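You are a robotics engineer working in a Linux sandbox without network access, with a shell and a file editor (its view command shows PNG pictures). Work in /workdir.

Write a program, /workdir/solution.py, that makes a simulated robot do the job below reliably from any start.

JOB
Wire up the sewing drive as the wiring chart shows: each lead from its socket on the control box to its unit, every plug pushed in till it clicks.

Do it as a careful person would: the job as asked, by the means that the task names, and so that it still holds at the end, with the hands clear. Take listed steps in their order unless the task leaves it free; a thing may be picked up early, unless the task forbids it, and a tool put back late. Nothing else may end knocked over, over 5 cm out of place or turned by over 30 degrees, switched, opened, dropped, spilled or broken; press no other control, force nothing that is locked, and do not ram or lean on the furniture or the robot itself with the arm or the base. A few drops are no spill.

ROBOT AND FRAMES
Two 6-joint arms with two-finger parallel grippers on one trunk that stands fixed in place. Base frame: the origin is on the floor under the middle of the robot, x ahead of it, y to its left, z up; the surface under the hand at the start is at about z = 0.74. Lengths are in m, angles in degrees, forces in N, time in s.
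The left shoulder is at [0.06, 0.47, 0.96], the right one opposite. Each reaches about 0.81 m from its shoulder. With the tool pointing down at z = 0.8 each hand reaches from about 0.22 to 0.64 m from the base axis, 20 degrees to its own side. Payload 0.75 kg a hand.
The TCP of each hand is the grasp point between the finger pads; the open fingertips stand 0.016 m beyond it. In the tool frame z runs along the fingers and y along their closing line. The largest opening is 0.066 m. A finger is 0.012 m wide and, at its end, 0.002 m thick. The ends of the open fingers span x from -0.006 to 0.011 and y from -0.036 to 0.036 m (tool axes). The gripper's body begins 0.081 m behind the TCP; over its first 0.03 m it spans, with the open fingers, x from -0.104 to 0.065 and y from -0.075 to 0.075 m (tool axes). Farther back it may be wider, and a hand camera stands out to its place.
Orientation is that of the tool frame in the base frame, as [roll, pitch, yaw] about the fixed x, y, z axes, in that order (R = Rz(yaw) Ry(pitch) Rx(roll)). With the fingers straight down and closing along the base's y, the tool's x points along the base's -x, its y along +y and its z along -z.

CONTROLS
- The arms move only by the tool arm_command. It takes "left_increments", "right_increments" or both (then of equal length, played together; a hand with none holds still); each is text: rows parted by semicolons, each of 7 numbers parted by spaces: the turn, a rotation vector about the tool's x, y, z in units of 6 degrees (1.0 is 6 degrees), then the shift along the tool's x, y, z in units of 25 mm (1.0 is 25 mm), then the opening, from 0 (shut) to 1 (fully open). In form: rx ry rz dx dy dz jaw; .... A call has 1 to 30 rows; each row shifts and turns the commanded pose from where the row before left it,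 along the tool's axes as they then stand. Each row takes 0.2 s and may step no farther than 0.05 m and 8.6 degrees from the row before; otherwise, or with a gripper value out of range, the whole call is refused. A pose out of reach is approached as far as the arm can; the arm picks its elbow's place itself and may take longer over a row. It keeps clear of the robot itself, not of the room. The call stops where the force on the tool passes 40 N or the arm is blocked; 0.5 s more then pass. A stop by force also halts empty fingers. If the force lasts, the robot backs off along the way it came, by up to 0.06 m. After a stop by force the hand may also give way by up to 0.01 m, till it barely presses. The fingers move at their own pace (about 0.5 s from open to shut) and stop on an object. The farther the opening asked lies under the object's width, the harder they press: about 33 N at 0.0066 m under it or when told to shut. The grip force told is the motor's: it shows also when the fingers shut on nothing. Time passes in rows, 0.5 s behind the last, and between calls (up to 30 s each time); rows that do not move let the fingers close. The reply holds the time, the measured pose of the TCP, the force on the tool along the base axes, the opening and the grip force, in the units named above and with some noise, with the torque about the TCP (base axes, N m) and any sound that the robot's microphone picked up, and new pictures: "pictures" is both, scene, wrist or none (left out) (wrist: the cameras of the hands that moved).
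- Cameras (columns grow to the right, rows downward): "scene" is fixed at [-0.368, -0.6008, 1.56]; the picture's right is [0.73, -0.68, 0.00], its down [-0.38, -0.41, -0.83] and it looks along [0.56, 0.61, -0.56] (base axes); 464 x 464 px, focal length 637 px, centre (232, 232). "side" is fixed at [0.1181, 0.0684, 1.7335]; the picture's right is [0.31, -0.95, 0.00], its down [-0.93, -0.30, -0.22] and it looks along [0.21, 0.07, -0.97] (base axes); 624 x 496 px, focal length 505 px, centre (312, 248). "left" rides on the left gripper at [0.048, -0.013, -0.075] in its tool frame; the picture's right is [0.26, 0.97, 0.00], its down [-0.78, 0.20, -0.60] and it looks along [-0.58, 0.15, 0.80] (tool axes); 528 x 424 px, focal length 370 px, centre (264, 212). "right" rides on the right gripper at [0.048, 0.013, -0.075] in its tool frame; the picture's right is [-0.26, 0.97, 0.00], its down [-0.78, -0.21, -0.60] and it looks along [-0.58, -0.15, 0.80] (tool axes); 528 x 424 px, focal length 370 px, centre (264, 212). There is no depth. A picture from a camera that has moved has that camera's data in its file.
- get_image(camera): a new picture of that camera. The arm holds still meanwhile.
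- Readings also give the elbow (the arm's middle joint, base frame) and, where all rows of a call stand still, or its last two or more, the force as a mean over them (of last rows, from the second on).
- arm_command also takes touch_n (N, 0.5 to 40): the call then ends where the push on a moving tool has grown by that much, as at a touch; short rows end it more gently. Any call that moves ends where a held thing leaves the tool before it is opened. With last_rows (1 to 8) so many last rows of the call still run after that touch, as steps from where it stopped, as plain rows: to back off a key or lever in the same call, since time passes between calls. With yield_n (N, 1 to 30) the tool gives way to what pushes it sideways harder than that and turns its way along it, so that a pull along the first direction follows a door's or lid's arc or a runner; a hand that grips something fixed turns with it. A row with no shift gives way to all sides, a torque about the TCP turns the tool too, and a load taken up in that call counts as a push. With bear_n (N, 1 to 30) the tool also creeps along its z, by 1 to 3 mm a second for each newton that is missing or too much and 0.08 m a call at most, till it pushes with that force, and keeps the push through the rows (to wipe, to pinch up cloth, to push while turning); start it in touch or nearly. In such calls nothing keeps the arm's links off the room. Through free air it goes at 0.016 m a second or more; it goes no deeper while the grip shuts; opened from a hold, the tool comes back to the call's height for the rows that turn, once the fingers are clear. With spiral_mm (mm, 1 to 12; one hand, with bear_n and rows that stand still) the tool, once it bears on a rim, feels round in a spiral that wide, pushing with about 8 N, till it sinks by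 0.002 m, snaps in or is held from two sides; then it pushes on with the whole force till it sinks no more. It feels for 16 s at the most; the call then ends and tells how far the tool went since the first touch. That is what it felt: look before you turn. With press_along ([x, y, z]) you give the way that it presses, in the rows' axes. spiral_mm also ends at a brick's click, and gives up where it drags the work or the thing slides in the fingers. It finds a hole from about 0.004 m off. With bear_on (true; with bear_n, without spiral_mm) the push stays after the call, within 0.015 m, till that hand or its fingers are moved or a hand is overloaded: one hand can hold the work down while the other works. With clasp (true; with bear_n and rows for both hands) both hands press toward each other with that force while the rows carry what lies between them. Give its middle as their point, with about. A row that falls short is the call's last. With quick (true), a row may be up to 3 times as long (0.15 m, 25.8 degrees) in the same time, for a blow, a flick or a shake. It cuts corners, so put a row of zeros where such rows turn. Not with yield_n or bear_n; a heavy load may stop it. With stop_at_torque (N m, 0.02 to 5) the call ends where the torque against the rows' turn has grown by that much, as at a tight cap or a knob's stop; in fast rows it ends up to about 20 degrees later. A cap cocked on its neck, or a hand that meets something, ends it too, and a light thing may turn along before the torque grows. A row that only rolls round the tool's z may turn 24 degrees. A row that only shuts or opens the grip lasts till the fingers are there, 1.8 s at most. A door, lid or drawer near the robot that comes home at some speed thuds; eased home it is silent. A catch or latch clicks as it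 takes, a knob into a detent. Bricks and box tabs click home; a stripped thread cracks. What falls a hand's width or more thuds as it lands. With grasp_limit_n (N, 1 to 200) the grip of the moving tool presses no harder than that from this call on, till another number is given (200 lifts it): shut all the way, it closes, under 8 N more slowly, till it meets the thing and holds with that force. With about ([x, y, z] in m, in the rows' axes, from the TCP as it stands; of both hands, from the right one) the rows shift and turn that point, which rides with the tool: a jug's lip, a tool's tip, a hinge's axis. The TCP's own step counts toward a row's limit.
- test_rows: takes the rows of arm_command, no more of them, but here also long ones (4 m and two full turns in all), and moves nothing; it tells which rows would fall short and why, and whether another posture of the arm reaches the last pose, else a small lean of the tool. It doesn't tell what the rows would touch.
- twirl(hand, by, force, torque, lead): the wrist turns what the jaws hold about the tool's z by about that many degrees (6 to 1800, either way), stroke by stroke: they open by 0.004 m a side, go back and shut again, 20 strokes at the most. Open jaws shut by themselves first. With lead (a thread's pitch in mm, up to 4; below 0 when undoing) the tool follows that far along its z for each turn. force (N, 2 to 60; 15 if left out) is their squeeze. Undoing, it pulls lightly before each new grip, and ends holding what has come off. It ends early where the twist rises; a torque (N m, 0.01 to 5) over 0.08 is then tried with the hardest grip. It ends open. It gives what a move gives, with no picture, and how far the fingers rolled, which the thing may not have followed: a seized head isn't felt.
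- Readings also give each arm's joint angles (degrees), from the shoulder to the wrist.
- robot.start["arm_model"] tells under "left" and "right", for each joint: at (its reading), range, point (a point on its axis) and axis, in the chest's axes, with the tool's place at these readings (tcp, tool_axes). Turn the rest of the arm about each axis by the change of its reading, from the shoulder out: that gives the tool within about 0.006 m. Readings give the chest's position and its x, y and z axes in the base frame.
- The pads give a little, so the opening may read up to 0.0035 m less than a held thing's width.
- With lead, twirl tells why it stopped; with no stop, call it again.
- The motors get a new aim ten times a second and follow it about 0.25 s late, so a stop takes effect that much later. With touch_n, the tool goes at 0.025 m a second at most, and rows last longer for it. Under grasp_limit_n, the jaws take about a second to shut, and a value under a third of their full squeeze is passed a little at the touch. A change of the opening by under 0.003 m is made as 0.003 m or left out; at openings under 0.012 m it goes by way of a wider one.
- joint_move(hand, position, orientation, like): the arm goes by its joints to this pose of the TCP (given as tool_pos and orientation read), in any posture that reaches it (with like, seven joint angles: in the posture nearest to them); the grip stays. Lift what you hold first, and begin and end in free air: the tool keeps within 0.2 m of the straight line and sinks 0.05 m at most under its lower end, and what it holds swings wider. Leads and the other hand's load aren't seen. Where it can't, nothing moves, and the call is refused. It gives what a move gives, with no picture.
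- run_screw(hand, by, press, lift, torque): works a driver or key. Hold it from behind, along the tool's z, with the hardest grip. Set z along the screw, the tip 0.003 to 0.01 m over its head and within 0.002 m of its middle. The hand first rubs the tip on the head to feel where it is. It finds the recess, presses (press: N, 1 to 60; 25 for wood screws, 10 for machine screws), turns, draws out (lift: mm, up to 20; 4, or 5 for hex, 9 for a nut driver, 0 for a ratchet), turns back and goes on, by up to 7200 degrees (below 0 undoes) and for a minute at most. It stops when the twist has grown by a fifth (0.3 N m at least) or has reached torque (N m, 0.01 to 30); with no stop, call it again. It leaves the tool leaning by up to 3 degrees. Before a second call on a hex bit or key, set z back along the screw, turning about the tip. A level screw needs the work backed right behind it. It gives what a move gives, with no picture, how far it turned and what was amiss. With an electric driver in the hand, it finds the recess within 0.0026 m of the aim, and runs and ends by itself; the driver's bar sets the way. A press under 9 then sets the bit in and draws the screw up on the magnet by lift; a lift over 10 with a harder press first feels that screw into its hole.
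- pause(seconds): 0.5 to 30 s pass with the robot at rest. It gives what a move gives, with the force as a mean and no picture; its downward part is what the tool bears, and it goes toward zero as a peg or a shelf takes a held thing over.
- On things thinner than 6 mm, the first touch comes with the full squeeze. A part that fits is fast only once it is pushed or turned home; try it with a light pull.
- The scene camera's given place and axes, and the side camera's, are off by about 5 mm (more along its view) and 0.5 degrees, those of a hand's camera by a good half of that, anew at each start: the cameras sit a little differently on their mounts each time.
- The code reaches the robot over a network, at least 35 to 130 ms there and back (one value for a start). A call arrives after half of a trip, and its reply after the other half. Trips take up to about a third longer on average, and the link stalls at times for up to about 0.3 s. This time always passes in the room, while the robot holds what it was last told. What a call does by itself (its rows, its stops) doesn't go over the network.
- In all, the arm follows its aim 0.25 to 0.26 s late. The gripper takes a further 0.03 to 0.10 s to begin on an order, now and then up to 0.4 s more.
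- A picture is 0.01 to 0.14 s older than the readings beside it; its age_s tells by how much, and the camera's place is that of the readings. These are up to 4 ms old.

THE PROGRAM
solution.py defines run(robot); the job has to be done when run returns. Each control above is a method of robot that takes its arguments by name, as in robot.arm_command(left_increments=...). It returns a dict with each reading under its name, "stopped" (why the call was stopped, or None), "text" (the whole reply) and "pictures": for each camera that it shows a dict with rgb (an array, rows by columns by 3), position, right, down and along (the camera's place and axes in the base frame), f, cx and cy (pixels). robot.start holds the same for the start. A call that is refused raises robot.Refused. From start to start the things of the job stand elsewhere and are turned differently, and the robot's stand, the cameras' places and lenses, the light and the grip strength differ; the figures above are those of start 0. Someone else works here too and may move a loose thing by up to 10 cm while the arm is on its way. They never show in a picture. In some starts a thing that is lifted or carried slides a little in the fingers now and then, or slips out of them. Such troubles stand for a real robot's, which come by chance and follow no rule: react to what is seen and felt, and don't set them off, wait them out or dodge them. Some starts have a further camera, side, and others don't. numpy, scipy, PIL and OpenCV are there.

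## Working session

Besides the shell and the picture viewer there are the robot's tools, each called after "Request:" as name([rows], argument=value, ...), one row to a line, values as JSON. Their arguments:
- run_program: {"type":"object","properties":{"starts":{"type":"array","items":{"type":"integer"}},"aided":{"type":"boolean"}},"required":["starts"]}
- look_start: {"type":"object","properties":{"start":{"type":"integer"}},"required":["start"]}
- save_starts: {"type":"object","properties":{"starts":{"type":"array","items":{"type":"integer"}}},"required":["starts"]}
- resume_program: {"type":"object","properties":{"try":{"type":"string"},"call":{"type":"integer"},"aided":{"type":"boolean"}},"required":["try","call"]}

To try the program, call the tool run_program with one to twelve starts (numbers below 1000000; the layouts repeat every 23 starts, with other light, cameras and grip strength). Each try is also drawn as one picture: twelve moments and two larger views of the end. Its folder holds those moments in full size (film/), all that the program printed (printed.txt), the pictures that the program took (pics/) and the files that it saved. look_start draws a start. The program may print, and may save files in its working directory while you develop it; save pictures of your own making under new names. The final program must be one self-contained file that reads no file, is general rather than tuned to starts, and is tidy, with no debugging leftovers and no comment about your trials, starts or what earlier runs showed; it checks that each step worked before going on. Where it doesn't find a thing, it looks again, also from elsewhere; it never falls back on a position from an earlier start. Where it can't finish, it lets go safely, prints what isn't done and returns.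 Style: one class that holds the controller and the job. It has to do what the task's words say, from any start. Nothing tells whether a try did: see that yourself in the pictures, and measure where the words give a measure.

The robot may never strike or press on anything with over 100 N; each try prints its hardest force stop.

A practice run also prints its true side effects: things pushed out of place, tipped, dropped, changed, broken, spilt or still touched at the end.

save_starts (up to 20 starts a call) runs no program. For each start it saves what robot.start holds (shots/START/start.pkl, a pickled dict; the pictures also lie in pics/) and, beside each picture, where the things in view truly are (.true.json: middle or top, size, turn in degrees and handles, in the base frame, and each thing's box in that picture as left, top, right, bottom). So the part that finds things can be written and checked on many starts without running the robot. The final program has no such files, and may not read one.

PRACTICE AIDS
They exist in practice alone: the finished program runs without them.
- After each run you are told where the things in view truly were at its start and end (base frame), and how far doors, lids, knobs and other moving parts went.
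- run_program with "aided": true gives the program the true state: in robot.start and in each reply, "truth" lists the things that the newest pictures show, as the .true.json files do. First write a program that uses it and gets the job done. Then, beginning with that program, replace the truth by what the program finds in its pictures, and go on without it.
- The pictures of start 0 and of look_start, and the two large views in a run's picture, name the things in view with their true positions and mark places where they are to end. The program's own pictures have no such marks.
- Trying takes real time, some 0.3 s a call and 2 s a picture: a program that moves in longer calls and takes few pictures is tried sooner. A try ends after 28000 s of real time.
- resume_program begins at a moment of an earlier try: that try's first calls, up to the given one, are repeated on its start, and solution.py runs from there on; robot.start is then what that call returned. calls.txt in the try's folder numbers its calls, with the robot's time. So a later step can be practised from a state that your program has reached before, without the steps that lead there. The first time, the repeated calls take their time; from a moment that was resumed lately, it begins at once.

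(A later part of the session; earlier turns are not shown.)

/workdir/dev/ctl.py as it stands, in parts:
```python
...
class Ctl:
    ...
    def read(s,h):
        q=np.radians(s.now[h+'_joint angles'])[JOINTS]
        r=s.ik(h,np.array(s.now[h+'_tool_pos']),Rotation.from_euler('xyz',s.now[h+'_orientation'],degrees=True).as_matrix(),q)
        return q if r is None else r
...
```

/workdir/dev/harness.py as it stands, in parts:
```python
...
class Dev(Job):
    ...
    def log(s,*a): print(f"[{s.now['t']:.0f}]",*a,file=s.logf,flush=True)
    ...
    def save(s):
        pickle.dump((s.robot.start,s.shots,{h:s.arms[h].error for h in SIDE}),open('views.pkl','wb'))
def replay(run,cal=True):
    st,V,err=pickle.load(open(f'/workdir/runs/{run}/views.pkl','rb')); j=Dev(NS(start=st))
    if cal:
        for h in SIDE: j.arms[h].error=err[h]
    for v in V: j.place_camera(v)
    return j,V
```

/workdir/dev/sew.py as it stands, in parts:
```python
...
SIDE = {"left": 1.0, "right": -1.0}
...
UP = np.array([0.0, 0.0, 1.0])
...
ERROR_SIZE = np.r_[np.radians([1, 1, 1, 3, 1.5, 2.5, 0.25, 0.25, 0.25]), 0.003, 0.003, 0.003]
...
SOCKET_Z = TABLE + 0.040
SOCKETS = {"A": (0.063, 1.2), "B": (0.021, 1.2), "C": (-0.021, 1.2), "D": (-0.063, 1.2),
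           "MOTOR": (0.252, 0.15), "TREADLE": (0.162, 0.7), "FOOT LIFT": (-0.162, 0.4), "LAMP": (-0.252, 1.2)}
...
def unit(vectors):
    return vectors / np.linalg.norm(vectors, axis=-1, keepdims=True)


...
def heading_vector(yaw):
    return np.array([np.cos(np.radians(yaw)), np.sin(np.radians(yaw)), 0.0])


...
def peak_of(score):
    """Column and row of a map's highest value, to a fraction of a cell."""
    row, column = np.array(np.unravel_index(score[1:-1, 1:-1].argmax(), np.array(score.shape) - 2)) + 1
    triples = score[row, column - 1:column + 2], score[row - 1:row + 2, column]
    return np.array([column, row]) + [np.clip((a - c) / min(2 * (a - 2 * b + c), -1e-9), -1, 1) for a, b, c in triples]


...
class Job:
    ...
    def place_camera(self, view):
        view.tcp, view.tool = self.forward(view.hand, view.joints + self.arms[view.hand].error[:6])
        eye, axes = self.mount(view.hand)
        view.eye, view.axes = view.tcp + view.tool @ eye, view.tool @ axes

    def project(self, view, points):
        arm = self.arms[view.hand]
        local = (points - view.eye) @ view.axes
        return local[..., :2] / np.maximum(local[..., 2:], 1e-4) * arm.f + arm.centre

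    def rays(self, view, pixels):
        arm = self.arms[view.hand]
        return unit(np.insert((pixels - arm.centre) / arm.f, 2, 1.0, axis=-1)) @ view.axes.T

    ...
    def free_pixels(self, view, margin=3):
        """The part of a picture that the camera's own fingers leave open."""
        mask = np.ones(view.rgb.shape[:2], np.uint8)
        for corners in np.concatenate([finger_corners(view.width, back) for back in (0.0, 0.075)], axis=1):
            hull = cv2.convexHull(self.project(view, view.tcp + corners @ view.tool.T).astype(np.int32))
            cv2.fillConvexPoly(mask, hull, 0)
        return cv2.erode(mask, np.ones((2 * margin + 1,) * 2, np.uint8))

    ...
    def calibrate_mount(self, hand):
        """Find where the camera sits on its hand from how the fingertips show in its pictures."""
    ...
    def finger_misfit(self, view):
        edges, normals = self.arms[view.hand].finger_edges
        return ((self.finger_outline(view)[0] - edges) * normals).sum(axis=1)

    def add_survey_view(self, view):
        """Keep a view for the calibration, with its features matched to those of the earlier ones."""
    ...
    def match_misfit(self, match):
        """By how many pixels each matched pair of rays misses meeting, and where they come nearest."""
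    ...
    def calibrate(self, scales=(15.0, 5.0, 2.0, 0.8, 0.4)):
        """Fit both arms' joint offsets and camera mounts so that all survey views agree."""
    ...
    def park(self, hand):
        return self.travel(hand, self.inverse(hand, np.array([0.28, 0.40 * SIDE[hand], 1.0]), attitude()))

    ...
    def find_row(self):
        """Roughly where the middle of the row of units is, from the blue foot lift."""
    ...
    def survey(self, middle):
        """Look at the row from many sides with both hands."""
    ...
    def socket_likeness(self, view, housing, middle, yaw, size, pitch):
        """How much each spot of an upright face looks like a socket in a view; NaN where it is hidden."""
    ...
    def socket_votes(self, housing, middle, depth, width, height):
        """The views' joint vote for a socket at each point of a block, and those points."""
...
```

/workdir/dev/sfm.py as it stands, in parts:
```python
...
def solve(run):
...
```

```bash
cd /workdir && cat dev/sew.py
```

```text
"""Wire up the sewing drive: four leads, each from its socket on the control box to its unit."""
from itertools import combinations, product
from types import SimpleNamespace

import cv2
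import numpy as np
from scipy.ndimage import maximum_filter
from scipy.optimize import least_squares
from scipy.spatial.transform import Rotation

# Lengths are in m; constants and tool attitudes are in degrees, joint angles in radians.
SIDE = {"left": 1.0, "right": -1.0}
TABLE = 0.74
UP = np.array([0.0, 0.0, 1.0])

# The arm, from the waist to the wrist's roll: its safe range, the dead band that friction leaves
# round each joint's aim, and the sag of that band's middle.
JOINT_RANGE = np.radians([[-120, -60, 28, -120, 16, -168], [120, 67, 150, 120, 115, 168]])
PLAY = np.radians([0.55, 1.45, 0.9, 0.4, 0.4, 0.6])
SAG = np.radians([0.0, 0.5, 0.0, 0.0, 0.15, 0.0])
# Likely size of an arm's errors: joint offsets (rad), then its camera's turn (rad) and shift.
ERROR_SIZE = np.r_[np.radians([1, 1, 1, 3, 1.5, 2.5, 0.25, 0.25, 0.25]), 0.003, 0.003, 0.003]
JAW_SPAN = 0.066
TIP_Z, TIP_FRONT, TIP_REAR, TIP_THICK = 0.016, -0.0002, 0.0096, 0.002

# The drive: each socket's place along the row (to the left of the box's middle), and how bright
# its housing is beside its metal ring.
SOCKET_Z = TABLE + 0.040
SOCKETS = {"A": (0.063, 1.2), "B": (0.021, 1.2), "C": (-0.021, 1.2), "D": (-0.063, 1.2),
           "MOTOR": (0.252, 0.15), "TREADLE": (0.162, 0.7), "FOOT LIFT": (-0.162, 0.4), "LAMP": (-0.252, 1.2)}
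BOX = ("A", "B", "C", "D")


def unit(vectors):
    return vectors / np.linalg.norm(vectors, axis=-1, keepdims=True)


def turn(vector):
    return Rotation.from_rotvec(vector).as_matrix()


def turn_of(matrix):
    return Rotation.from_matrix(matrix).as_rotvec()


def attitude(yaw=0.0, lean=0.0, roll=0.0):
    """Tool axes with the fingers down, leant forward, rolled to the left and turned to a heading."""
    angles = np.stack(np.broadcast_arrays(180.0 - np.asarray(lean), roll, yaw), axis=-1)
    return Rotation.from_euler("yxz", angles, degrees=True).as_matrix()


def heading_vector(yaw):
    return np.array([np.cos(np.radians(yaw)), np.sin(np.radians(yaw)), 0.0])


def socket_pattern(housing, pitch):
    """What a socket looks like from the front: a dark hole in a metal ring in its housing."""
    half = int(0.007 / pitch)
    fine = (np.arange(5 * (2 * half + 1)) - 5 * half - 2) * pitch / 5
    radius = np.hypot(*np.meshgrid(fine, fine))
    levels = np.select([radius < 0.0033, radius < 0.0042], [0.0, 1.0], housing).astype(np.float32)
    return cv2.GaussianBlur(cv2.resize(levels, (2 * half + 1,) * 2, interpolation=cv2.INTER_AREA), (0, 0), 0.0004 / pitch)


def peak_of(score):
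    """Column and row of a map's highest value, to a fraction of a cell."""
    row, column = np.array(np.unravel_index(score[1:-1, 1:-1].argmax(), np.array(score.shape) - 2)) + 1
    triples = score[row, column - 1:column + 2], score[row - 1:row + 2, column]
    return np.array([column, row]) + [np.clip((a - c) / min(2 * (a - 2 * b + c), -1e-9), -1, 1) for a, b, c in triples]


def finger_corners(width, back):
    """Both fingers' corners (inner rear, inner front, outer front, outer rear) so far behind the tips."""
    rear, front = TIP_REAR + 0.202 * back, TIP_FRONT - 0.351 * back
    inner, outer = width / 2 + 0.096 * back, width / 2 + TIP_THICK + 0.436 * back
    finger = np.array([[rear, inner], [front, inner], [front, outer], [rear, outer]])
    finger = np.c_[finger, np.full(4, TIP_Z - back)]
    return np.array([finger, finger * [1, -1, 1]])


def sample(image, pixels):
    """Image values at pixel positions (an array of rows of them); zero outside."""
    at = (pixels - 0.5).astype(np.float32)
    return cv2.remap(image, at[..., 0], at[..., 1], cv2.INTER_LINEAR)


def find_edges(inside, pixels, normals, reach):
    """Where the map `inside` falls off most steeply along each outward normal, and by how much."""
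    steps = np.arange(-reach - 1, reach + 1.1, 0.5)
    profile = sample(inside, pixels[:, None] + steps[:, None] * normals[:, None])
    drop = profile[:, :-4] - profile[:, 4:]
    best = np.clip(drop.argmax(axis=1), 1, drop.shape[1] - 2)
    before, peak, after = (drop[np.arange(len(best)), best + k] for k in (-1, 0, 1))
    fraction = np.clip((before - after) / np.minimum(2 * (before - 2 * peak + after), -1e-6), -1, 1)
    return pixels + (steps[best + 2] + 0.5 * fraction)[:, None] * normals, peak


class Job:
    def __init__(self, robot):
        self.robot = robot
        self.now = robot.start
        self.arms = {}
        for hand in SIDE:
            self.set_up_arm(hand)
        self.survey_views = []
        self.matches = []
        self.sockets = {}

    # ---- Kinematics ----

    def set_up_arm(self, hand):
        model = self.now["arm_model"][hand]
        points = np.array(model["point"])
        upper = points[3] - points[1]
        self.arms[hand] = arm = SimpleNamespace(
            shoulder=points[1] + self.now["chest position"],
            upper=np.linalg.norm(upper),
            crook=np.arctan2(np.hypot(*upper[:2]), upper[2]) - np.radians(model["at"][1]),
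            fore=np.linalg.norm(points[5] - points[3]),
            hand=np.linalg.norm(model["tcp"] - points[5]),
            error=np.zeros(12), sag=SAG.copy(), jaw=1.0, finger_edges=None)
        arm.aim = self.read_joints(hand)
        tcp, axes = self.forward(hand, arm.aim)
        picture = self.now["pictures"][hand]
        arm.eye = (picture["position"] - tcp) @ axes
        arm.eye_axes = axes.T @ self.picture_axes(picture)
        arm.f, arm.centre = picture["f"], np.array([picture["cx"], picture["cy"]])

    def forward(self, hand, joints):
        """The TCP and the tool's axes at these joint angles (one set or many)."""
        arm = self.arms[hand]
        waist, shoulder, elbow = np.moveaxis(joints[..., :3], -1, 0)
        upper = Rotation.from_euler("ZY", np.stack([waist, shoulder + arm.crook], axis=-1))
        fore = Rotation.from_euler("ZY", np.stack([waist, shoulder + elbow], axis=-1))
        axes = (fore * Rotation.from_euler("ZYZ", joints[..., 3:])).as_matrix()
        return arm.shoulder + upper.apply(UP * arm.upper) + fore.apply(UP * arm.fore) + axes[..., 2] * arm.hand, axes

    def inverse(self, hand, tcp, axes):
        """Joint angles for these poses; a pose too far away gets a straight elbow."""
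        arm = self.arms[hand]
        wrist = tcp - axes[..., 2] * arm.hand - arm.shoulder
        x, y, z = np.moveaxis(wrist, -1, 0)
        span = np.linalg.norm(wrist, axis=-1)
        bend = np.arccos(np.clip((span**2 - arm.upper**2 - arm.fore**2) / (2 * arm.upper * arm.fore), -1, 1))
        rise = np.arctan2(np.hypot(x, y), z) - np.arctan2(arm.fore * np.sin(bend), arm.upper + arm.fore * np.cos(bend))
        waist = np.arctan2(y, x)
        fore = Rotation.from_euler("ZY", np.stack([waist, rise + bend], axis=-1))
        wrist_angles = (fore.inv() * Rotation.from_matrix(axes)).as_euler("ZYZ")
        return np.concatenate([np.stack([waist, rise - arm.crook, bend + arm.crook], axis=-1), wrist_angles], axis=-1)

    @staticmethod
    def joint_room(joints):
        """How far (degrees) the nearest joint is from the end of its safe range."""
        return np.degrees(np.minimum(joints - JOINT_RANGE[0], JOINT_RANGE[1] - joints).min(axis=-1))

    def read_joints(self, hand):
        axes = Rotation.from_euler("xyz", self.now[hand + "_orientation"], degrees=True).as_matrix()
        return self.inverse(hand, np.array(self.now[hand + "_tool_pos"]), axes)

    def joints(self, hand):
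        """The true joint angles: the motors' readings plus the calibrated offsets."""
        return self.read_joints(hand) + self.arms[hand].error[:6]

    def pose(self, hand):
        return self.forward(hand, self.joints(hand))

    # ---- Motion ----

    def send(self, hand, aims, **options):
        """Play a list of joint aims; false if the arm stopped or fell short."""
        arm = self.arms[hand]
        for first in range(0, len(aims), 30):
            part = np.array([arm.aim, *aims[first:first + 30]])
            tcp, axes = self.forward(hand, part)
            back = axes[:-1].transpose(0, 2, 1)
            turns = np.degrees(turn_of(back @ axes[1:])) / 6.0
            shifts = np.einsum("nij,nj->ni", back, np.diff(tcp, axis=0)) / 0.025
            rows = "; ".join(" ".join(f"{v:.5f}" for v in (*a, *b, arm.jaw)) for a, b in zip(turns, shifts))
            self.now = self.robot.arm_command(**{hand + "_increments": rows}, **options)
            if self.now["stopped"] or "out of reach" in self.now["text"]:
                arm.aim, arm.sag = self.read_joints(hand), SAG.copy()
                return False
            arm.aim = part[-1]
        return True

    def follow(self, hand, path, lead=1.0, **options):
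        """Go along a path of true joint angles, aiming ahead by each joint's dead band."""
        arm = self.arms[hand]
        start = self.joints(hand)
        aim, passed, way, aims = arm.aim, start, np.zeros(6), []
        for joints in path:
            moving = np.abs(joints - passed) > np.radians([0.025, 0.025, 0.04, 0.15, 0.15, 0.2])
            way = np.where(moving, np.sign(joints - passed), way)
            passed = np.where(moving, joints, passed)
            aim = np.where(moving, joints - arm.error[:6] - arm.sag + lead * way * PLAY / 2, aim)
            aims.append(aim)
        if not self.send(hand, aims, **options):
            return False
        arm.sag = np.where(way != 0, self.read_joints(hand) - arm.aim + lead * way * PLAY / 2, arm.sag)
        return True

    def straight_path(self, hand, start, tcp, axes, step=0.03):
        """Joint angles along the straight line from a posture to a pose."""
        here, facing = self.forward(hand, start)
        twist = turn_of(facing.T @ axes)
        count = int(max(np.linalg.norm(tcp - here) / step, np.linalg.norm(twist) / np.radians(6.0))) + 1
        share = np.arange(1, count + 1)[:, None] / count
        return self.inverse(hand, here + share * (tcp - here), facing @ turn(share * twist))

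    def joint_path(self, hand, start, goal, step=0.03):
        """Joint angles evenly between two postures, close enough together to be rows."""
        tcp, axes = self.forward(hand, np.linspace(start, goal, 21))
        shift = np.linalg.norm(np.diff(tcp, axis=0), axis=1).max()
        twist = np.linalg.norm(turn_of(axes[:-1].transpose(0, 2, 1) @ axes[1:]), axis=1).max()
        return np.linspace(start, goal, int(20 * max(shift / step, twist / np.radians(6.0))) + 2)[1:]

    def move(self, hand, tcp, axes, step=0.03, **options):
        """Go straight to a pose."""
        return self.follow(hand, self.straight_path(hand, self.joints(hand), tcp, axes, step), **options)

    def settle(self, hand, point, goal, tolerance=0.0005):
        """Bring a point that rides with the tool onto its goal, by the three large joints."""
        for _ in range(6):
            joints = self.joints(hand)
            tcp, axes = self.forward(hand, joints + np.vstack([np.zeros(6), 1e-4 * np.eye(6)[:3]]))
            places = tcp + axes @ point
            miss = goal - places[0]
            if np.linalg.norm(miss) < tolerance:
                break
            joints[:3] += np.linalg.solve((places[1:] - places[0]).T / 1e-4, miss)
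            if not self.follow(hand, [joints], lead=0.85):
                return False
        return True

    def set_jaw(self, hand, width, **options):
        """Open or shut the fingers; gives the opening that they come to."""
        self.arms[hand].jaw = min(1.0, width / JAW_SPAN)
        self.send(hand, [self.arms[hand].aim], **options)
        return self.now[hand + "_width"]

    # ---- Cameras ----

    @staticmethod
    def picture_axes(picture):
        return turn(turn_of(np.array([picture["right"], picture["down"], picture["along"]]).T))

    def look(self, hand):
        """A picture by a hand's camera, with the joint readings that go with it."""
        arm = self.arms[hand]
        picture = self.robot.get_image(camera=hand)["pictures"][hand]
        axes = self.picture_axes(picture) @ arm.eye_axes.T
        view = SimpleNamespace(hand=hand, rgb=np.asarray(picture["rgb"]), width=self.now[hand + "_width"],
                               joints=self.inverse(hand, picture["position"] - axes @ arm.eye, axes))
        self.place_camera(view)
        return view

    def face_on(self, view, image, middle, yaw, size, pitch):
        """Part of a picture redrawn as an upright face at this heading looks from straight in front."""
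        arm = self.arms[view.hand]
        columns, rows = (2 * int(length / pitch / 2) + 1 for length in size)
        right, down = heading_vector(yaw - 90) * pitch, -UP * pitch
        corner = middle - right * (columns // 2) - down * (rows // 2)
        lens = np.array([[arm.f, 0, arm.centre[0] - 0.5], [0, arm.f, arm.centre[1] - 0.5], [0, 0, 1]])
        warp = lens @ view.axes.T @ np.c_[right, down, corner - view.eye]
        return cv2.warpPerspective(image, warp, (columns, rows), flags=cv2.INTER_LINEAR | cv2.WARP_INVERSE_MAP)

    def mount(self, hand):
        """The camera's true place and axes in the tool's frame."""
        arm = self.arms[hand]
        return arm.eye + arm.error[9:], turn(arm.error[6:9]) @ arm.eye_axes

    def place_camera(self, view):
        view.tcp, view.tool = self.forward(view.hand, view.joints + self.arms[view.hand].error[:6])
        eye, axes = self.mount(view.hand)
        view.eye, view.axes = view.tcp + view.tool @ eye, view.tool @ axes

    def project(self, view, points):
        arm = self.arms[view.hand]
        local = (points - view.eye) @ view.axes
        return local[..., :2] / np.maximum(local[..., 2:], 1e-4) * arm.f + arm.centre

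    def rays(self, view, pixels):
        arm = self.arms[view.hand]
        return unit(np.insert((pixels - arm.centre) / arm.f, 2, 1.0, axis=-1)) @ view.axes.T

    def on_level(self, view, pixels, height):
        """Where the rays through these pixels meet a level plane."""
        rays = self.rays(view, pixels)
        return view.eye + rays * (height - view.eye[2]) / np.minimum(rays[..., 2:], -1e-6)

    def free_pixels(self, view, margin=3):
        """The part of a picture that the camera's own fingers leave open."""
        mask = np.ones(view.rgb.shape[:2], np.uint8)
        for corners in np.concatenate([finger_corners(view.width, back) for back in (0.0, 0.075)], axis=1):
            hull = cv2.convexHull(self.project(view, view.tcp + corners @ view.tool.T).astype(np.int32))
            cv2.fillConvexPoly(mask, hull, 0)
        return cv2.erode(mask, np.ones((2 * margin + 1,) * 2, np.uint8))

    # ---- Calibration ----

    def finger_outline(self, view):
        """Pixels along the outline of the open fingertips, and the outward normals there."""
        tips, roots = finger_corners(view.width, 0.0), finger_corners(view.width, 0.022)
        pixels, normals = [], []
        for tip, root in zip(tips, roots):
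            tip, root = (self.project(view, view.tcp + corners @ view.tool.T) for corners in (tip, root))
            for start, end in ((tip[3], root[3]), (tip[1], root[1]), (tip[0], tip[1])):
                normal = unit((end - start)[::-1] * [-1, 1])
                pixels.append(np.linspace(start, end, 12)[2:-2])
                normals += [normal * np.sign(normal @ (start - np.vstack([tip, root]).mean(axis=0)))] * 8
        return np.vstack(pixels), np.array(normals)

    def calibrate_mount(self, hand):
        """Find where the camera sits on its hand from how the fingertips show in its pictures."""
        arm = self.arms[hand]
        views = [view for view in self.survey_views if view.hand == hand]
        dark = 255 - np.mean([view.rgb.mean(axis=2) for view in views], axis=0).astype(np.float32)

        def misfit(shift):
            arm.error[9:] = shift
            self.place_camera(views[0])
            return self.finger_misfit(views[0])

        for reach in (30, 20, 10, 5, 3):
            self.place_camera(views[0])
            pixels, normals = self.finger_outline(views[0])
            arm.finger_edges = find_edges(dark, pixels, normals, reach)[0], normals
            misfit(least_squares(misfit, arm.error[9:].copy(), x_scale=0.001, loss="soft_l1", f_scale=reach / 10).x)

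    def finger_misfit(self, view):
        edges, normals = self.arms[view.hand].finger_edges
        return ((self.finger_outline(view)[0] - edges) * normals).sum(axis=1)

    def add_survey_view(self, view):
        """Keep a view for the calibration, with its features matched to those of the earlier ones."""
        grey = cv2.cvtColor(view.rgb, cv2.COLOR_RGB2GRAY)
        finder = cv2.SIFT_create(1200, contrastThreshold=0.015, enable_precise_upscale=True)
        keys, marks = finder.detectAndCompute(grey, self.free_pixels(view, 16))
        view.grey = grey.astype(np.float32)
        if len(keys) < 10:
            return
        view.keys, view.marks = np.array([key.pt for key in keys]) + 0.5, unit(np.sqrt(marks))
        for other in self.survey_views:
            likeness = view.marks @ other.marks.T
            gaps = 1 - np.sort(likeness, axis=1)[:, -2:]
            best = likeness.argmax(axis=1)
            good = (gaps[:, 1] < 0.55 * gaps[:, 0]) & (likeness.argmax(axis=0)[best] == np.arange(len(best)))
            if good.sum() >= 8:
                self.matches.append((view, other, view.keys[good], other.keys[best[good]]))
        self.survey_views.append(view)

    def match_misfit(self, match):
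        """By how many pixels each matched pair of rays misses meeting, and where they come nearest."""
        one, other, pixels, other_pixels = match
        ray, other_ray, base = self.rays(one, pixels), self.rays(other, other_pixels), other.eye - one.eye
        spread = np.cross(ray, other_ray)
        lever = np.sqrt((np.cross(base, ray)**2 + np.cross(base, other_ray)**2).sum(axis=1))
        reach = (np.cross(base, other_ray) * spread).sum(axis=1) / ((spread**2).sum(axis=1) + 1e-12)
        return spread @ base / (lever + 1e-6) * self.arms[one.hand].f, one.eye + ray * reach[:, None]

    def calibrate(self, scales=(15.0, 5.0, 2.0, 0.8, 0.4)):
        """Fit both arms' joint offsets and camera mounts so that all survey views agree."""
        first_views = [next(view for view in self.survey_views if view.hand == hand) for hand in SIDE]

        def apply(errors):
            for arm, error in zip(self.arms.values(), errors.reshape(2, 12)):
                arm.error = error * ERROR_SIZE
            for view in self.survey_views:
                self.place_camera(view)

        def misfit(errors):
            apply(errors)
            pixels = [self.match_misfit(match)[0] for match in self.matches]
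            sockets = [self.fix_socket(socket) for socket in self.sockets.values()]
            return np.concatenate(pixels + sockets * 12 + [self.finger_misfit(view) for view in first_views])

        errors = np.concatenate([arm.error / ERROR_SIZE for arm in self.arms.values()])
        for scale in np.repeat(scales, 2):
            miss = misfit(errors)
            slopes = np.array([misfit(errors + step) - miss for step in 1e-3 * np.eye(24)]) / 1e-3
            change = np.zeros(24)
            for _ in range(8):
                weighted = slopes / (scale**2 + (miss + change @ slopes)**2) / 4
                change = -np.linalg.solve(weighted @ slopes.T + np.eye(24), weighted @ miss + errors)
            errors = errors + change
        miss = np.abs(misfit(errors))
        return np.median(miss) < 0.6 and (miss < 1.0).sum() > 400

    # ---- Choosing poses ----

    def vantage(self, hand, target, distance, yaw, lean, roll, floor=0.05):
        """The reachable posture most like the wished one from which the camera sees a point between the fingers."""
        changes = np.array(list(product(range(-60, 61, 10), range(-24, 25, 8), range(-30, 31, 10), (0, 0.04, 0.08, 0.14))))
        axes = attitude(*(changes[:, :3] + [yaw, lean, roll]).T)
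        eye, eye_axes = self.mount(hand)
        tcp = target - axes @ eye - (axes @ eye_axes[:, 2]) * (distance + changes[:, 3:])
        joints = self.inverse(hand, tcp, axes)
        cost = np.linalg.norm(changes / [20, 12, 20, 0.05], axis=1)
        cost[(self.joint_room(joints) < 6) | (tcp[:, 2] < TABLE + floor) | (tcp[:, 0] < 0.2)] = np.inf
        return joints[cost.argmin()] if np.isfinite(cost.min()) else None

    def travel(self, hand, goal):
        return self.follow(hand, self.joint_path(hand, self.joints(hand), goal))

    def park(self, hand):
        return self.travel(hand, self.inverse(hand, np.array([0.28, 0.40 * SIDE[hand], 1.0]), attitude()))

    # ---- Finding the drive ----

    def find_row(self):
        """Roughly where the middle of the row of units is, from the blue foot lift."""
        for y, yaw in ((-0.16, 5), (-0.22, -15), (-0.10, 25), (-0.30, 20)):
            self.travel("right", self.inverse("right", np.array([0.30, y, 0.97]), attitude(yaw, -5)))
            view = self.look("right")
            red, green, blue = np.moveaxis(cv2.blur(view.rgb, (3, 3)).astype(float), -1, 0)
            mask = (blue > 1.9 * red + 5) & (blue > 1.35 * green) & (green > red)
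            _, _, boxes, centres = cv2.connectedComponentsWithStats(mask.astype(np.uint8))
            places = self.on_level(view, centres[1:], TABLE + 0.045)
            sizes = boxes[1:, 4] * (np.abs(places[:, 0] - 0.53) < 0.14)
            if len(sizes) and sizes.max() > 1200:
                return places[sizes.argmax()] + [-0.015, 0.135, 0.0]
        return None

    def survey(self, middle):
        """Look at the row from many sides with both hands."""
        # Place along the row towards the hand's own side, distance, yaw, lean and roll of each view.
        stations = ((0.25, 0.17, -25, 15, 5), (0.24, 0.18, 5, 18, -10), (0.22, 0.19, 35, 15, -20), (0.16, 0.17, 20, 22, -5),
                    (0.17, 0.17, -20, 18, -5), (0.10, 0.34, -35, 0, 15), (0.0, 0.36, -10, 10, -5), (0.02, 0.20, -30, 20, 10),
                    (-0.02, 0.20, 0, 25, -25), (0.04, 0.20, 35, 15, -15))
        for hand, side in SIDE.items():
            for along, distance, yaw, lean, roll in stations:
                joints = self.vantage(hand, middle + [0, side * along, 0], distance, side * yaw, lean, side * roll)
                if joints is not None and self.travel(hand, joints):
                    self.add_survey_view(self.look(hand))
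            self.park(hand)
            self.calibrate_mount(hand)
        return self.calibrate()

    def socket_likeness(self, view, housing, middle, yaw, size, pitch):
        """How much each spot of an upright face looks like a socket in a view; NaN where it is hidden."""
        pattern = socket_pattern(housing, pitch)
        half = len(pattern) // 2
        size = np.add(size, 2 * half * pitch)
        face, free = (self.face_on(view, image, middle, yaw, size, pitch) for image in (view.grey, view.free))
        seen = cv2.erode(free, np.ones(pattern.shape, np.uint8))[half:-half, half:-half] > 0
        return np.where(seen, cv2.matchTemplate(face, pattern, cv2.TM_CCOEFF_NORMED), np.nan)

    def socket_votes(self, housing, middle, depth, width, height):
        """The views' joint vote for a socket at each point of a block, and those points."""
        steps = [np.arange(-int(size / 0.002), int(size / 0.002) + 1) * 0.001 for size in (depth, width, height)]
        points = middle + np.stack(np.meshgrid(steps[0][::2], -steps[1], -steps[2], indexing="ij"), axis=-1)
        votes = []
        for x in steps[0][::2]:
            maps = np.array([self.socket_likeness(view, housing, middle + [x, 0, 0], 0, (width + 1e-6, height + 1e-6), 0.001)
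                             for view in self.survey_views])
            votes.append((np.nansum(np.maximum(maps, 0)**2, axis=0) / (np.isfinite(maps).sum(axis=0) + 1)).T)
        return np.array(votes), points

    def find_sockets(self, middle):
        """Find the box by its four sockets in a row, then each unit's socket beside it."""
        for view in self.survey_views:
            view.free = self.free_pixels(view)
        votes, points = self.socket_votes(SOCKETS["A"][1], middle, 0.1, 0.24, 0.03)
        near = maximum_filter(votes, (5, 3, 3))
        row = sum(np.roll(near, round(SOCKETS[name][0] * 1000), axis=1) for name in BOX)
        middle = points[np.unravel_index(row.argmax(), row.shape)]
        sideways = heading_vector(90)
        for name, (along, housing) in SOCKETS.items():
            reach = 0.024 if name in BOX else 0.05
            votes, points = self.socket_votes(housing, middle + along * sideways, reach, reach, 0.012)
            if votes.max() < 0.2:
                return False
            place = points[np.unravel_index(votes.argmax(), votes.shape)]
            self.sockets[name] = SimpleNamespace(name=name, place=place, housing=housing, yaw=0.0, lead=None, vote=votes.max())
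            if name == BOX[-1]:
                sideways = unit((self.sockets[BOX[0]].place - place) * [1, 1, 0])
                middle = np.mean([self.sockets[letter].place for letter in BOX], axis=0)
        for _ in range(2):
            for socket in self.sockets.values():
                socket.sightings = [(view, pixel) for view in self.survey_views
                                    if (pixel := self.sight_socket(view, socket)) is not None]
                if len(socket.sightings) < 2:
                    return False
            self.calibrate((2.0, 0.8, 0.4))
            for socket in self.sockets.values():
                socket.yaw = self.face_heading(socket)
        return True

    def sight_socket(self, view, socket, reach=0.004):
        """The pixel at which a view shows a socket, if it shows it near where it is believed to be."""
        pitch = 0.00025
        if unit(socket.place - view.eye) @ heading_vector(socket.yaw) < 0.45:
            return None
        likeness = np.nan_to_num(self.socket_likeness(view, socket.housing, socket.place, socket.yaw, (2 * reach,) * 2, pitch))
        if likeness.max() < 0.6 or likeness[len(likeness) // 2, len(likeness) // 2] == 0:
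            return None
        right, down = (peak_of(likeness) - len(likeness) // 2) * pitch
        return self.project(view, socket.place + right * heading_vector(socket.yaw - 90) - down * UP)

    def fix_socket(self, socket):
        """Put a socket where its sightings agree best, at its known height; gives what they miss by."""
        across = np.array([(np.eye(3) - np.outer(ray, ray)) / np.linalg.norm(socket.place - view.eye)**2
                           for view, pixel in socket.sightings for ray in [self.rays(view, pixel)]])
        pull = sum(matrix @ (view.eye - UP * SOCKET_Z) for matrix, (view, _) in zip(across, socket.sightings))
        socket.place = np.r_[np.linalg.solve(across.sum(axis=0)[:2, :2], pull[:2]), SOCKET_Z]
        return np.concatenate([self.project(view, socket.place) - pixel for view, pixel in socket.sightings])

    def face_heading(self, socket):
        """The way into a socket: square to the box's row of holes, or to the plane in which a unit's label is sharp."""
        if socket.name in BOX:
            along = self.sockets[BOX[0]].place - self.sockets[BOX[-1]].place
            return np.degrees(np.arctan2(-along[0], along[1]))

        def agreement(yaw):
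            labels, weights = [], []
            for view, _ in socket.sightings:
                label, free = (self.face_on(view, image, socket.place + 0.021 * UP, yaw, (0.042, 0.014), 0.0003)
                               for image in (view.grey, view.free))
                free = cv2.erode(free, np.ones((9, 9), np.uint8))
                label = (cv2.GaussianBlur(label, (0, 0), 1.5) - cv2.GaussianBlur(label, (0, 0), 5)) * free
                labels.append(label.ravel())
                weights.append(free.ravel().astype(np.float32))
            labels, weights = np.array(labels), np.array(weights)
            power = labels**2 @ weights.T + 1e-3
            return (labels @ labels.T / np.sqrt(power * power.T) * (weights @ weights.T)).sum() / (weights @ weights.T + 1).sum()

        return max(np.arange(-15.0, 15.1, 0.5), key=agreement)
```

```bash
cd /workdir && cat /tmp/t.py; cat dev/tsock.py dev/rect.py dev/mont.py; ls runs/008_start0 runs/008_start0/*/ | head -60
```

```text
from harness import *; from mont import *
j,V=replay('008_start5',False)
for v in V[1:21]: j.add_survey_view(v)
for h in SIDE: j.calibrate_mount(h)
j.calibrate();j.find_sockets(np.array([.49,-.025,.785]))
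ims=[]
for n in('A','MOTOR','TREADLE','FOOT LIFT','LAMP'):
    s=j.sockets[n];S=sorted(s.sightings,key=lambda a:np.linalg.norm(a[0].eye-s.place))[:3]
    for v,p in S:
        a=j.face_on(v,v.rgb,s.place,0,(.016,.016),.0001);ims.append(np.clip(a*1.5,0,255).astype(np.uint8))
    v=S[0][0];a=j.face_on(v,v.grey,s.place,0,(.016,.016),.0001);r=np.hypot(*(np.mgrid[:len(a),:len(a)]-len(a)//2))
    print(n,[int(a[(r>=k)&(r<k+3)].mean()) for k in range(0,60,3)])
mont(ims,8,'../v/a.png')
from harness import *
for run in sys.argv[1:]:
    j,V=replay(run,False); t=time.time()
    import re
    m=np.array(re.search(r'row \[(.*?)\]',open(f'../runs/{run}/log.txt').read()).group(1).split(),float)
    for v in V[1:21]: j.add_survey_view(v)
    for h in SIDE: j.calibrate_mount(h)
    ok=j.calibrate(),j.find_sockets(m); print(run,ok,round(time.time()-t,1))
    if not ok[1]: print({k:round(s.vote,2) for k,s in j.sockets.items()}); continue
    mid=np.mean([j.sockets[n].place for n in BOX],0); y=j.sockets['A'].yaw
    print('  mid',mid,'rough',m-mid,'yaw %.1f'%y)
    print('  ',' | '.join('%s %.1f %.1f y%.1f v%.2f n%d e%.2f'%(n[:2],(s.place-mid)@heading_vector(y)*1e3,(s.place-mid)@heading_vector(y+90)*1e3,s.yaw,s.vote,len(s.sightings),np.sqrt((j.fix_socket(s)**2).mean())) for n,s in j.sockets.items()))
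    for h in SIDE: print('  ',h,np.degrees(j.arms[h].error[:9]).round(2),(j.arms[h].error[9:]*1e3).round(1))
from harness import *; from mont import *
def ortho(j,V,origin,ex,ey,w,h,res=.0005,med=True):
    g=origin+np.arange(w)[None,:,None]*res*np.array(ex)+np.arange(h)[:,None,None]*res*np.array(ey)
    S=[]
    for v in V:
        px=j.project(v,g);a=sample(v.rgb,px).astype(np.float32);a[sample(j.free_pixels(v),px)==0]=np.nan;S.append(a)
    import warnings
    with warnings.catch_warnings():
        warnings.simplefilter('ignore');return np.nan_to_num(np.nanmedian(S,0)).astype(np.uint8)
def hole(im,res):
    r=np.hypot(*np.mgrid[-12:13,-12:13])*res
    d=(r<.0025).astype(np.float32);o=((r>.0033)&(r<.0048)).astype(np.float32)
    return cv2.filter2D(im,-1,o/o.sum()-d/d.sum())
if __name__=='__main__':
  ims=[]
  for s,yc,x0 in((0,.103,.525),(3,-.003,.475),(5,-.106,.525),(8,.057,.525)):
    j,V=replay(f'008_start{s}');V=V[1:]
    xs=np.arange(-.035,.035,.001)+x0;res=.0005
    g=np.array([0,yc+.3,.81])+np.arange(1200)[None,:,None]*res*np.array([0,-1,0])+np.arange(120)[:,None,None]*res*np.array([0,0,-1])
    M=[j.free_pixels(v,10) for v in V];G=[np.log(v.rgb.mean(2).astype(np.float32)+10) for v in V]
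    vol=[]
    for x in xs:
        a=0;n=0
        for v,m,im in zip(V,M,G):
            px=j.project(v,g+[x,0,0]);ok=cv2.erode(sample(m,px),np.ones((15,15)))>0
            a=a+np.sqrt(np.clip(hole(sample(im,px),res),0,None))*ok;n=n+ok
        vol.append(a/(n+.5))
    vol=np.array(vol);out=[]
    for k in range(10):
        i=np.unravel_index(vol.argmax(),vol.shape);out.append((xs[i[0]],*g[i[1],i[2],1:],vol[i]));vol[:,:,max(0,i[2]-40):i[2]+40]=0
    out=np.array(sorted(out,key=lambda o:-o[1]));print(s,'\n',(out-[0,yc,0,0]).T)
    xb=np.median(out[:,0])
    ims.append(ortho(j,V,np.array([xb,yc+.3,.9]),(0,-1,0),(0,0,-1),1200,340))
    if s==0: ims.append(ortho(j,V,np.array([.62,yc+.3,.82]),(0,-1,0),(-1,0,0),1200,340))
  mont(ims[:3],1,'../v/a.png')
import pickle,sys,numpy as np,cv2
def load(s): return pickle.load(open(f'/workdir/shots/{s}/start.pkl','rb'))
def mont(ims,cols,path,scale=1):
    h=max(i.shape[0] for i in ims);w=max(i.shape[1] for i in ims)
    rows=(len(ims)+cols-1)//cols
    M=np.zeros((rows*h,cols*w,3),np.uint8)
    for k,i in enumerate(ims):
        M[k//cols*h:k//cols*h+i.shape[0],k%cols*w:k%cols*w+i.shape[1]]=i
    if scale!=1: M=cv2.resize(M,None,fx=scale,fy=scale,interpolation=cv2.INTER_CUBIC if scale>1 else cv2.INTER_AREA)
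    cv2.imwrite(path,M[...,::-1])
runs/008_start0:
calls.txt
film
film.png
log.txt
pics
printed.txt
solution.py
views.pkl

runs/008_start0/film/:
00_0s.png
01_5s.png
02_10s.png
03_16s.png
04_21s.png
05_27s.png
06_27s.png
07_34s.png
08_40s.png
09_46s.png
10_52s.png
11_52s.png

runs/008_start0/pics/:
000_left.json
000_left.png
000_right.json
000_right.png
000_scene.json
000_scene.png
000_side.json
000_side.png
005_right.json
005_right.png
009_left.json
009_left.png
012_left.json
012_left.png
014_left.json
014_left.png
016_left.json
016_left.png
019_left.json
019_left.png
021_left.json
021_left.png
023_left.json
023_left.png
026_left.json
026_left.png
030_right.json
030_right.png
032_right.json
032_right.png
034_right.json
034_right.png
037_right.json
037_right.png
039_right.json
```

```bash
cd /workdir/dev && cp /tmp/t.py t.py && python3 t.py
```

```text
A [28, 28, 28, 28, 27, 27, 27, 29, 35, 47, 63, 80, 95, 106, 114, 117, 118, 118, 117, 117]
MOTOR [34, 34, 35, 35, 37, 39, 41, 45, 50, 56, 61, 62, 59, 53, 46, 40, 35, 32, 31, 30]
TREADLE [30, 29, 29, 29, 29, 28, 27, 28, 34, 44, 58, 70, 73, 71, 68, 65, 64, 64, 64, 64]
FOOT LIFT [32, 31, 31, 30, 29, 28, 30, 35, 42, 52, 62, 69, 69, 64, 57, 50, 46, 44, 44, 44]
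LAMP [34, 34, 35, 35, 35, 38, 42, 47, 56, 66, 78, 89, 101, 111, 119, 125, 128, 131, 131, 132]
```

View /workdir/v/a.png

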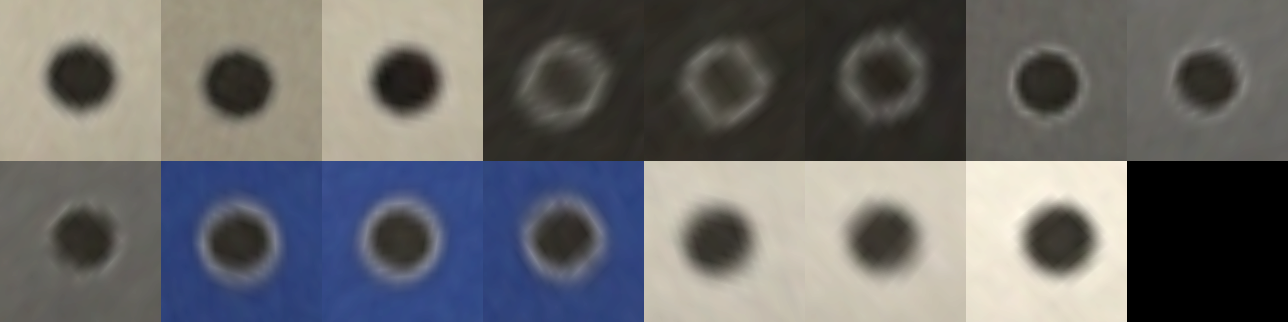

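```bash
cd /workdir/dev && sed -i 's/radius < 0.0033, radius < 0.0042/radius < 0.0028, radius < 0.0039/' sew.py && python3 - <<'E'
import re
s=open('sew.py').read()
s=s.replace('''SOCKETS = {"A": (0.063, 1.2), "B": (0.021, 1.2), "C": (-0.021, 1.2), "D": (-0.063, 1.2),
           "MOTOR": (0.252, 0.15), "TREADLE": (0.162, 0.7), "FOOT LIFT": (-0.162, 0.4), "LAMP": (-0.252, 1.2)}''','''SOCKETS = {"A": (0.063, 1.6), "B": (0.021, 1.6), "C": (-0.021, 1.6), "D": (-0.063, 1.6),
           "MOTOR": (0.2506, 0.0), "TREADLE": (0.1605, 0.65), "FOOT LIFT": (-0.1605, 0.28), "LAMP": (-0.2506, 1.8)}''')
s=s.replace('[-0.015, 0.135, 0.0]','[-0.015, 0.162, 0.0]')
open('sew.py','w').write(s)
E
python3 tsock.py 008_start0 008_start3 008_start5 008_start8
```

```text
008_start0 (np.True_, True) 10.4
  mid [0.5003 0.1042 0.78  ] rough [-0.0105 -0.04    0.005 ] yaw 0.6
   A -0.0 63.1 y0.6 v0.75 n10 e0.61 | B -0.0 21.0 y0.6 v0.78 n11 e0.62 | C 0.1 -20.9 y0.6 v0.81 n10 e0.32 | D -0.0 -63.1 y0.6 v0.77 n11 e0.38 | MO 0.8 251.3 y0.5 v0.22 n3 e0.59 | TR 0.1 160.3 y-1.0 v0.38 n6 e0.89 | FO -0.5 -160.7 y1.0 v0.26 n7 e0.58 | LA -0.4 -251.9 y4.0 v0.64 n4 e0.62
   left [-1.34 -0.25  0.39  4.69  0.15 -2.56 -0.32 -0.12 -0.19] [-0.1  2.   4. ]
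   right [ 0.62 -0.33  0.1   0.15 -1.6   0.77  0.05 -0.29 -0.22] [-1.5  2.5  8.9]
008_start3 (np.True_, False) 8.4
{'A': np.float64(0.77), 'B': np.float64(0.77), 'C': np.float64(0.79), 'D': np.float64(0.78), 'MOTOR': np.float64(0.28), 'TREADLE': np.float64(0.4), 'FOOT LIFT': np.float64(0.22), 'LAMP': np.float64(0.51)}
008_start5 (np.True_, True) 11.3
  mid [ 0.4926 -0.0003  0.78  ] rough [-0.0028 -0.0254  0.005 ] yaw -0.4
   A 0.0 63.2 y-0.4 v0.86 n10 e0.33 | B -0.0 21.0 y-0.4 v0.85 n11 e0.35 | C -0.0 -21.1 y-0.4 v0.82 n10 e0.33 | D 0.0 -63.2 y-0.4 v0.80 n11 e0.31 | MO 0.4 250.7 y0.0 v0.54 n3 e0.25 | TR 0.1 160.5 y-0.5 v0.53 n5 e0.35 | FO 0.2 -160.3 y-0.5 v0.51 n6 e0.31 | LA 0.4 -250.6 y-5.5 v0.68 n3 e0.80
   left [-2.37  0.6  -0.35  5.75  0.55  0.73  0.07  0.18 -0.01] [ 1.5 -3.5  2.4]
   right [ 0.31  0.28 -0.27 -0.71  1.99 -2.36 -0.05 -0.36  0.09] [-1.  0.  3.]
008_start8 (np.True_, True) 10.9
  mid [0.5013 0.0922 0.78  ] rough [-0.0019 -0.0196  0.005 ] yaw -0.7
   A -0.1 63.3 y-0.7 v0.76 n8 e0.57 | B 0.1 21.1 y-0.7 v0.78 n11 e0.53 | C 0.1 -21.1 y-0.7 v0.80 n10 e0.43 | D -0.1 -63.3 y-0.7 v0.77 n10 e0.62 | MO 0.5 252.4 y9.5 v0.27 n2 e1.03 | TR -0.2 160.4 y-1.0 v0.53 n5 e0.51 | FO -0.6 -160.6 y1.5 v0.25 n8 e0.94 | LA -0.8 -251.2 y1.5 v0.64 n3 e0.69
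   left [-0.2   0.41 -0.48 -1.14 -1.44  3.8   0.13 -0.21 -0.51] [-1.  -0.6  0.6]
   right [-0.56 -0.11  0.1  -0.17  1.33 -2.17  0.24 -0.42 -0.35] [-0.2 -3.8  2.7]
```

```bash
cd /workdir && cat > solution.py <<'E'
import sys,os
sys.path.insert(0,'/workdir/dev')
from harness import *
def run(robot):
    j=Dev(robot)
    try:
        for h in SIDE: j.park(h)
        m=j.find_row(); j.log('row',m); j.park('right')
        t=time.process_time()
        j.log(j.survey(m),time.process_time()-t)
        for h in SIDE: j.log(h,np.degrees(j.arms[h].error[:9]).round(2),j.arms[h].error[9:]*1e3)
    finally: j.save()
E
```

```text
(no output)
```

```bash
cd /workdir/dev && python3 - <<'E'
s=open('sew.py').read()
a=s.index('    def socket_votes('); 
s=s[:a]+'''    def place_row(self, row):
        """Put the sockets where they are for this place (x, y) and heading of the row."""
        self.row = row
        for socket in self.sockets.values():
            socket.place = np.r_[row[:2], SOCKET_Z] + socket.along * heading_vector(row[2] + 90)

    def find_sockets(self, middle):
        """Find the row by the views' joint vote for its eight sockets, and calibrate on them."""
        depths, half = middle[0] + np.arange(-0.06, 0.061, 0.002), 400
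        votes = {}
        for housing in {socket.housing for socket in self.sockets.values()}:
            planes = []
            for x in depths:
                maps = np.array([self.socket_likeness(view, housing, np.array([x, middle[1], SOCKET_Z]), 0,
                                                      (0.002 * half + 1e-6, 0.02), 0.001) for view in self.survey_views])
                planes.append((np.nansum(np.maximum(maps, 0)**2, axis=0) / (np.isfinite(maps).sum(axis=0) + 1)).max(axis=0))
            votes[housing] = maximum_filter(np.array(planes), 3)
        yaws = np.arange(-12.0, 12.1, 0.25)
        score = np.array([sum(np.roll(votes[socket.housing], np.round(socket.along * heading_vector(yaw + 90)[:2] * [-500, 1000]).astype(int), (0, 1))
                              for socket in self.sockets.values()) for yaw in yaws])
        if score.max() < 3.0:
            return False
        yaw, depth, column = np.unravel_index(score.argmax(), score.shape)
        self.place_row(np.array([depths[depth], middle[1] - 0.001 * (column - half), yaws[yaw]]))
        for reach, scales in ((0.008, (8.0, 3.0, 1.0)), (0.003, (0.8, 0.4))):
            self.sightings = [(view, socket, pixel) for view in self.survey_views for socket in self.sockets.values()
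                              if (pixel := self.sight_socket(view, socket, reach)) is not None]
            if len(self.sightings) < 20 or not self.calibrate(scales):
                return False
        return True

    def sight_socket(self, view, socket, reach):
        """The pixel at which a view shows a socket, if it shows it near where it is believed to be."""
        pitch, yaw = 0.00025, self.row[2]
        if unit(socket.place - view.eye) @ heading_vector(yaw) < 0.45:
            return None
        likeness = np.nan_to_num(self.socket_likeness(view, socket.housing, socket.place, yaw, (2 * reach,) * 2, pitch))
        if likeness.max() < 0.55 or likeness[len(likeness) // 2, len(likeness) // 2] == 0:
            return None
        right, down = (peak_of(likeness) - len(likeness) // 2) * pitch
        return self.project(view, socket.place + right * heading_vector(yaw - 90) - down * UP)
'''
s=s.replace('"MOTOR": (0.2506, 0.0), "TREADLE": (0.1605, 0.65), "FOOT LIFT": (-0.1605, 0.28), "LAMP": (-0.2506, 1.8)}','"MOTOR": (0.25, 0.0), "TREADLE": (0.16, 0.65), "FOOT LIFT": (-0.16, 0.28), "LAMP": (-0.25, 1.8)}')
s=s.replace('BOX = ("A", "B", "C", "D")\n','')
s=s.replace('''        self.sockets = {}
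''','''        self.sightings = []
        self.sockets = {name: SimpleNamespace(name=name, along=along, housing=housing)
                        for name, (along, housing) in SOCKETS.items()}
        self.row = np.zeros(3)
''')
s=s.replace('''        view.grey = grey.astype(np.float32)
''','')
s=s.replace('''        self.place_camera(view)
        return view
''','''        self.place_camera(view)
        view.grey, view.free = view.rgb.mean(axis=2, dtype=np.float32), self.free_pixels(view)
        return view
''')
s=s.replace('''            self.calibrate_mount(hand)
        return self.calibrate()''','''            self.calibrate_mount(hand)
        return self.calibrate((15.0, 5.0, 2.0, 0.8))''')
a=s.index('    def calibrate(self'); b=s.index('    # ---- Choosing poses')
s=s[:a]+'''    def calibrate(self, scales):
        """Fit both arms' joint offsets and camera mounts, and the row's place, so that all survey views agree."""
        first_views = [next(view for view in self.survey_views if view.hand == hand) for hand in SIDE]
        row = self.row

        def misfit(errors):
            for arm, error in zip(self.arms.values(), errors[:24].reshape(2, 12)):
                arm.error = error * ERROR_SIZE
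            self.place_row(row + errors[24:] * [0.05, 0.05, 10.0])
            for view in self.survey_views:
                self.place_camera(view)
            features = [self.match_misfit(match) for match in self.matches]
            sockets = [self.project(view, socket.place) - pixel for view, socket, pixel in self.sightings]
            return np.concatenate(features + sockets * 12 + [self.finger_misfit(view) for view in first_views])

        errors = np.concatenate([arm.error / ERROR_SIZE for arm in self.arms.values()] + [np.zeros(3)])
        each = np.eye(len(errors))
        for scale in np.repeat(scales, 2):
            miss = misfit(errors)
            slopes = np.array([misfit(errors + step) - miss for step in 1e-3 * each]) / 1e-3
            change = np.zeros(len(errors))
            for _ in range(8):
                weighted = slopes / (scale**2 + (miss + change @ slopes)**2) / 4
                change = -np.linalg.solve(weighted @ slopes.T + each, weighted @ miss + errors)
            errors = errors + change
        miss = np.abs(misfit(errors))
        return np.median(miss) < 0.7 and (miss < 1.0).sum() > 400

'''+s[b:]
a=s.index('    def match_misfit('); b=s.index('    def calibrate(self')
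s=s[:a]+'''    def match_misfit(self, match):
        """By how many pixels each matched pair of rays misses meeting."""
        one, other, pixels, other_pixels = match
        ray, other_ray, base = self.rays(one, pixels), self.rays(other, other_pixels), other.eye - one.eye
        lever = np.sqrt((np.cross(base, ray)**2 + np.cross(base, other_ray)**2).sum(axis=1))
        return np.cross(ray, other_ray) @ base / (lever + 1e-6) * self.arms[one.hand].f

'''+s[b:]
s=s.replace('''        for view in self.survey_views:
            view.free = self.free_pixels(view)
''','')
s=s.replace('''            self.calibrate_mount(hand)
''','''            self.calibrate_mount(hand)
''')
s=s.replace('''misfit(least_squares(misfit, arm.error[9:].copy(), x_scale=0.001, loss="soft_l1", f_scale=reach / 10).x)
''','''misfit(least_squares(misfit, arm.error[9:].copy(), x_scale=0.001, loss="soft_l1", f_scale=reach / 10).x)
        for view in views:
            self.place_camera(view)
            view.free = self.free_pixels(view)
''')
open('sew.py','w').write(s)
h=open('harness.py').read()
h=h.replace("    for v in V: j.place_camera(v)\n","    for v in V: j.place_camera(v); v.grey=v.rgb.mean(axis=2,dtype=np.float32); v.free=j.free_pixels(v)\n")
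h=h.replace("""        pickle.dump((s.robot.start,s.shots,""","""        V=[NS(**{k:x for k,x in vars(v).items() if k not in('grey','free','keys','marks')}) for v in s.shots]
        pickle.dump((s.robot.start,V,""")
open('harness.py','w').write(h)
E
cat > tsock.py <<'E'
from harness import *
import re
for run in sys.argv[1:]:
    j,V=replay(run,False); t=time.time()
    m=np.array(re.search(r'row \[(.*?)\]',open(f'../runs/{run}/log.txt').read()).group(1).split(),float)
    for v in V[1:21]: j.add_survey_view(v)
    for h in SIDE: j.calibrate_mount(h)
    ok=j.calibrate((15.0, 5.0, 2.0, 0.8)),j.find_sockets(m); print(run,ok,round(time.time()-t,1),j.row,'rough',m[:2]-j.row[:2])
    if not ok[1]: continue
    o=[]
    for n,s in j.sockets.items():
        e=np.array([j.project(v,s.place)-p for v,k,p in j.sightings if k is s]); o.append('%s n%d e%.2f'%(n[:2],len(e),np.sqrt((e**2).mean()) if len(e) else 0))
    print('  ',' | '.join(o))
    for h in SIDE: print('  ',h,np.degrees(j.arms[h].error[:9]).round(2),(j.arms[h].error[9:]*1e3).round(1))
E
python3 tsock.py 008_start0 008_start3 008_start5 008_start8; rm sfm_*.pkl
```

```text
008_start0 (np.True_, True) 10.7 [0.5002 0.1043 0.5217] rough [-0.0104 -0.0401]
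   A n10 e0.54 | B n10 e0.57 | C n10 e0.47 | D n11 e0.46 | MO n3 e0.94 | TR n5 e0.98 | FO n8 e0.72 | LA n5 e1.03
   left [-1.3  -0.19  0.35  4.7   0.13 -2.64 -0.34 -0.09 -0.1 ] [-0.2  2.1  4.1]
   right [ 0.6  -0.3   0.06  0.14 -1.62  0.74  0.07 -0.27 -0.2 ] [-1.6  2.4  9.4]
008_start3 (np.True_, True) 10.9 [0.4436 0.0041 0.6475] rough [-0.0007 -0.025 ]
   A n9 e0.87 | B n10 e0.95 | C n10 e1.00 | D n11 e1.08 | MO n3 e1.31 | TR n6 e1.08 | FO n4 e1.11 | LA n2 e1.09
   left [-0.44 -0.02 -0.06  1.98  2.33  0.15  0.13 -0.44 -0.08] [ 2.2 -1.5  7.1]
   right [ 1.1  -0.07 -0.2  -0.28 -0.25  3.18 -0.21 -0.23  0.11] [-0.1  1.1  5.4]
008_start5 (np.True_, True) 11.7 [ 0.4924 -0.0004 -0.3773] rough [-0.0026 -0.0253]
   A n10 e0.38 | B n11 e0.38 | C n10 e0.34 | D n11 e0.34 | MO n3 e0.38 | TR n5 e0.45 | FO n6 e0.39 | LA n3 e0.79
   left [-2.39  0.6  -0.38  5.73  0.59  0.77  0.04  0.14 -0.1 ] [ 1.3 -3.6  3. ]
   right [ 0.32  0.31 -0.31 -0.67  2.06 -2.34 -0.05 -0.4   0.08] [-1.   0.   3.3]
008_start8 (np.True_, True) 11.0 [ 0.5     0.0925 -0.6301] rough [-0.0006 -0.0199]
   A n8 e0.66 | B n11 e0.61 | C n10 e0.60 | D n9 e0.62 | MO n2 e1.86 | TR n5 e0.34 | FO n8 e0.97 | LA n3 e0.90
   left [-0.23  0.37 -0.38 -1.17 -1.44  3.76  0.1  -0.27 -0.54] [-1.1 -0.7  1.2]
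   right [-0.51 -0.12  0.19 -0.16  1.26 -2.15  0.27 -0.41 -0.38] [-0.3 -3.9  3.1]
```

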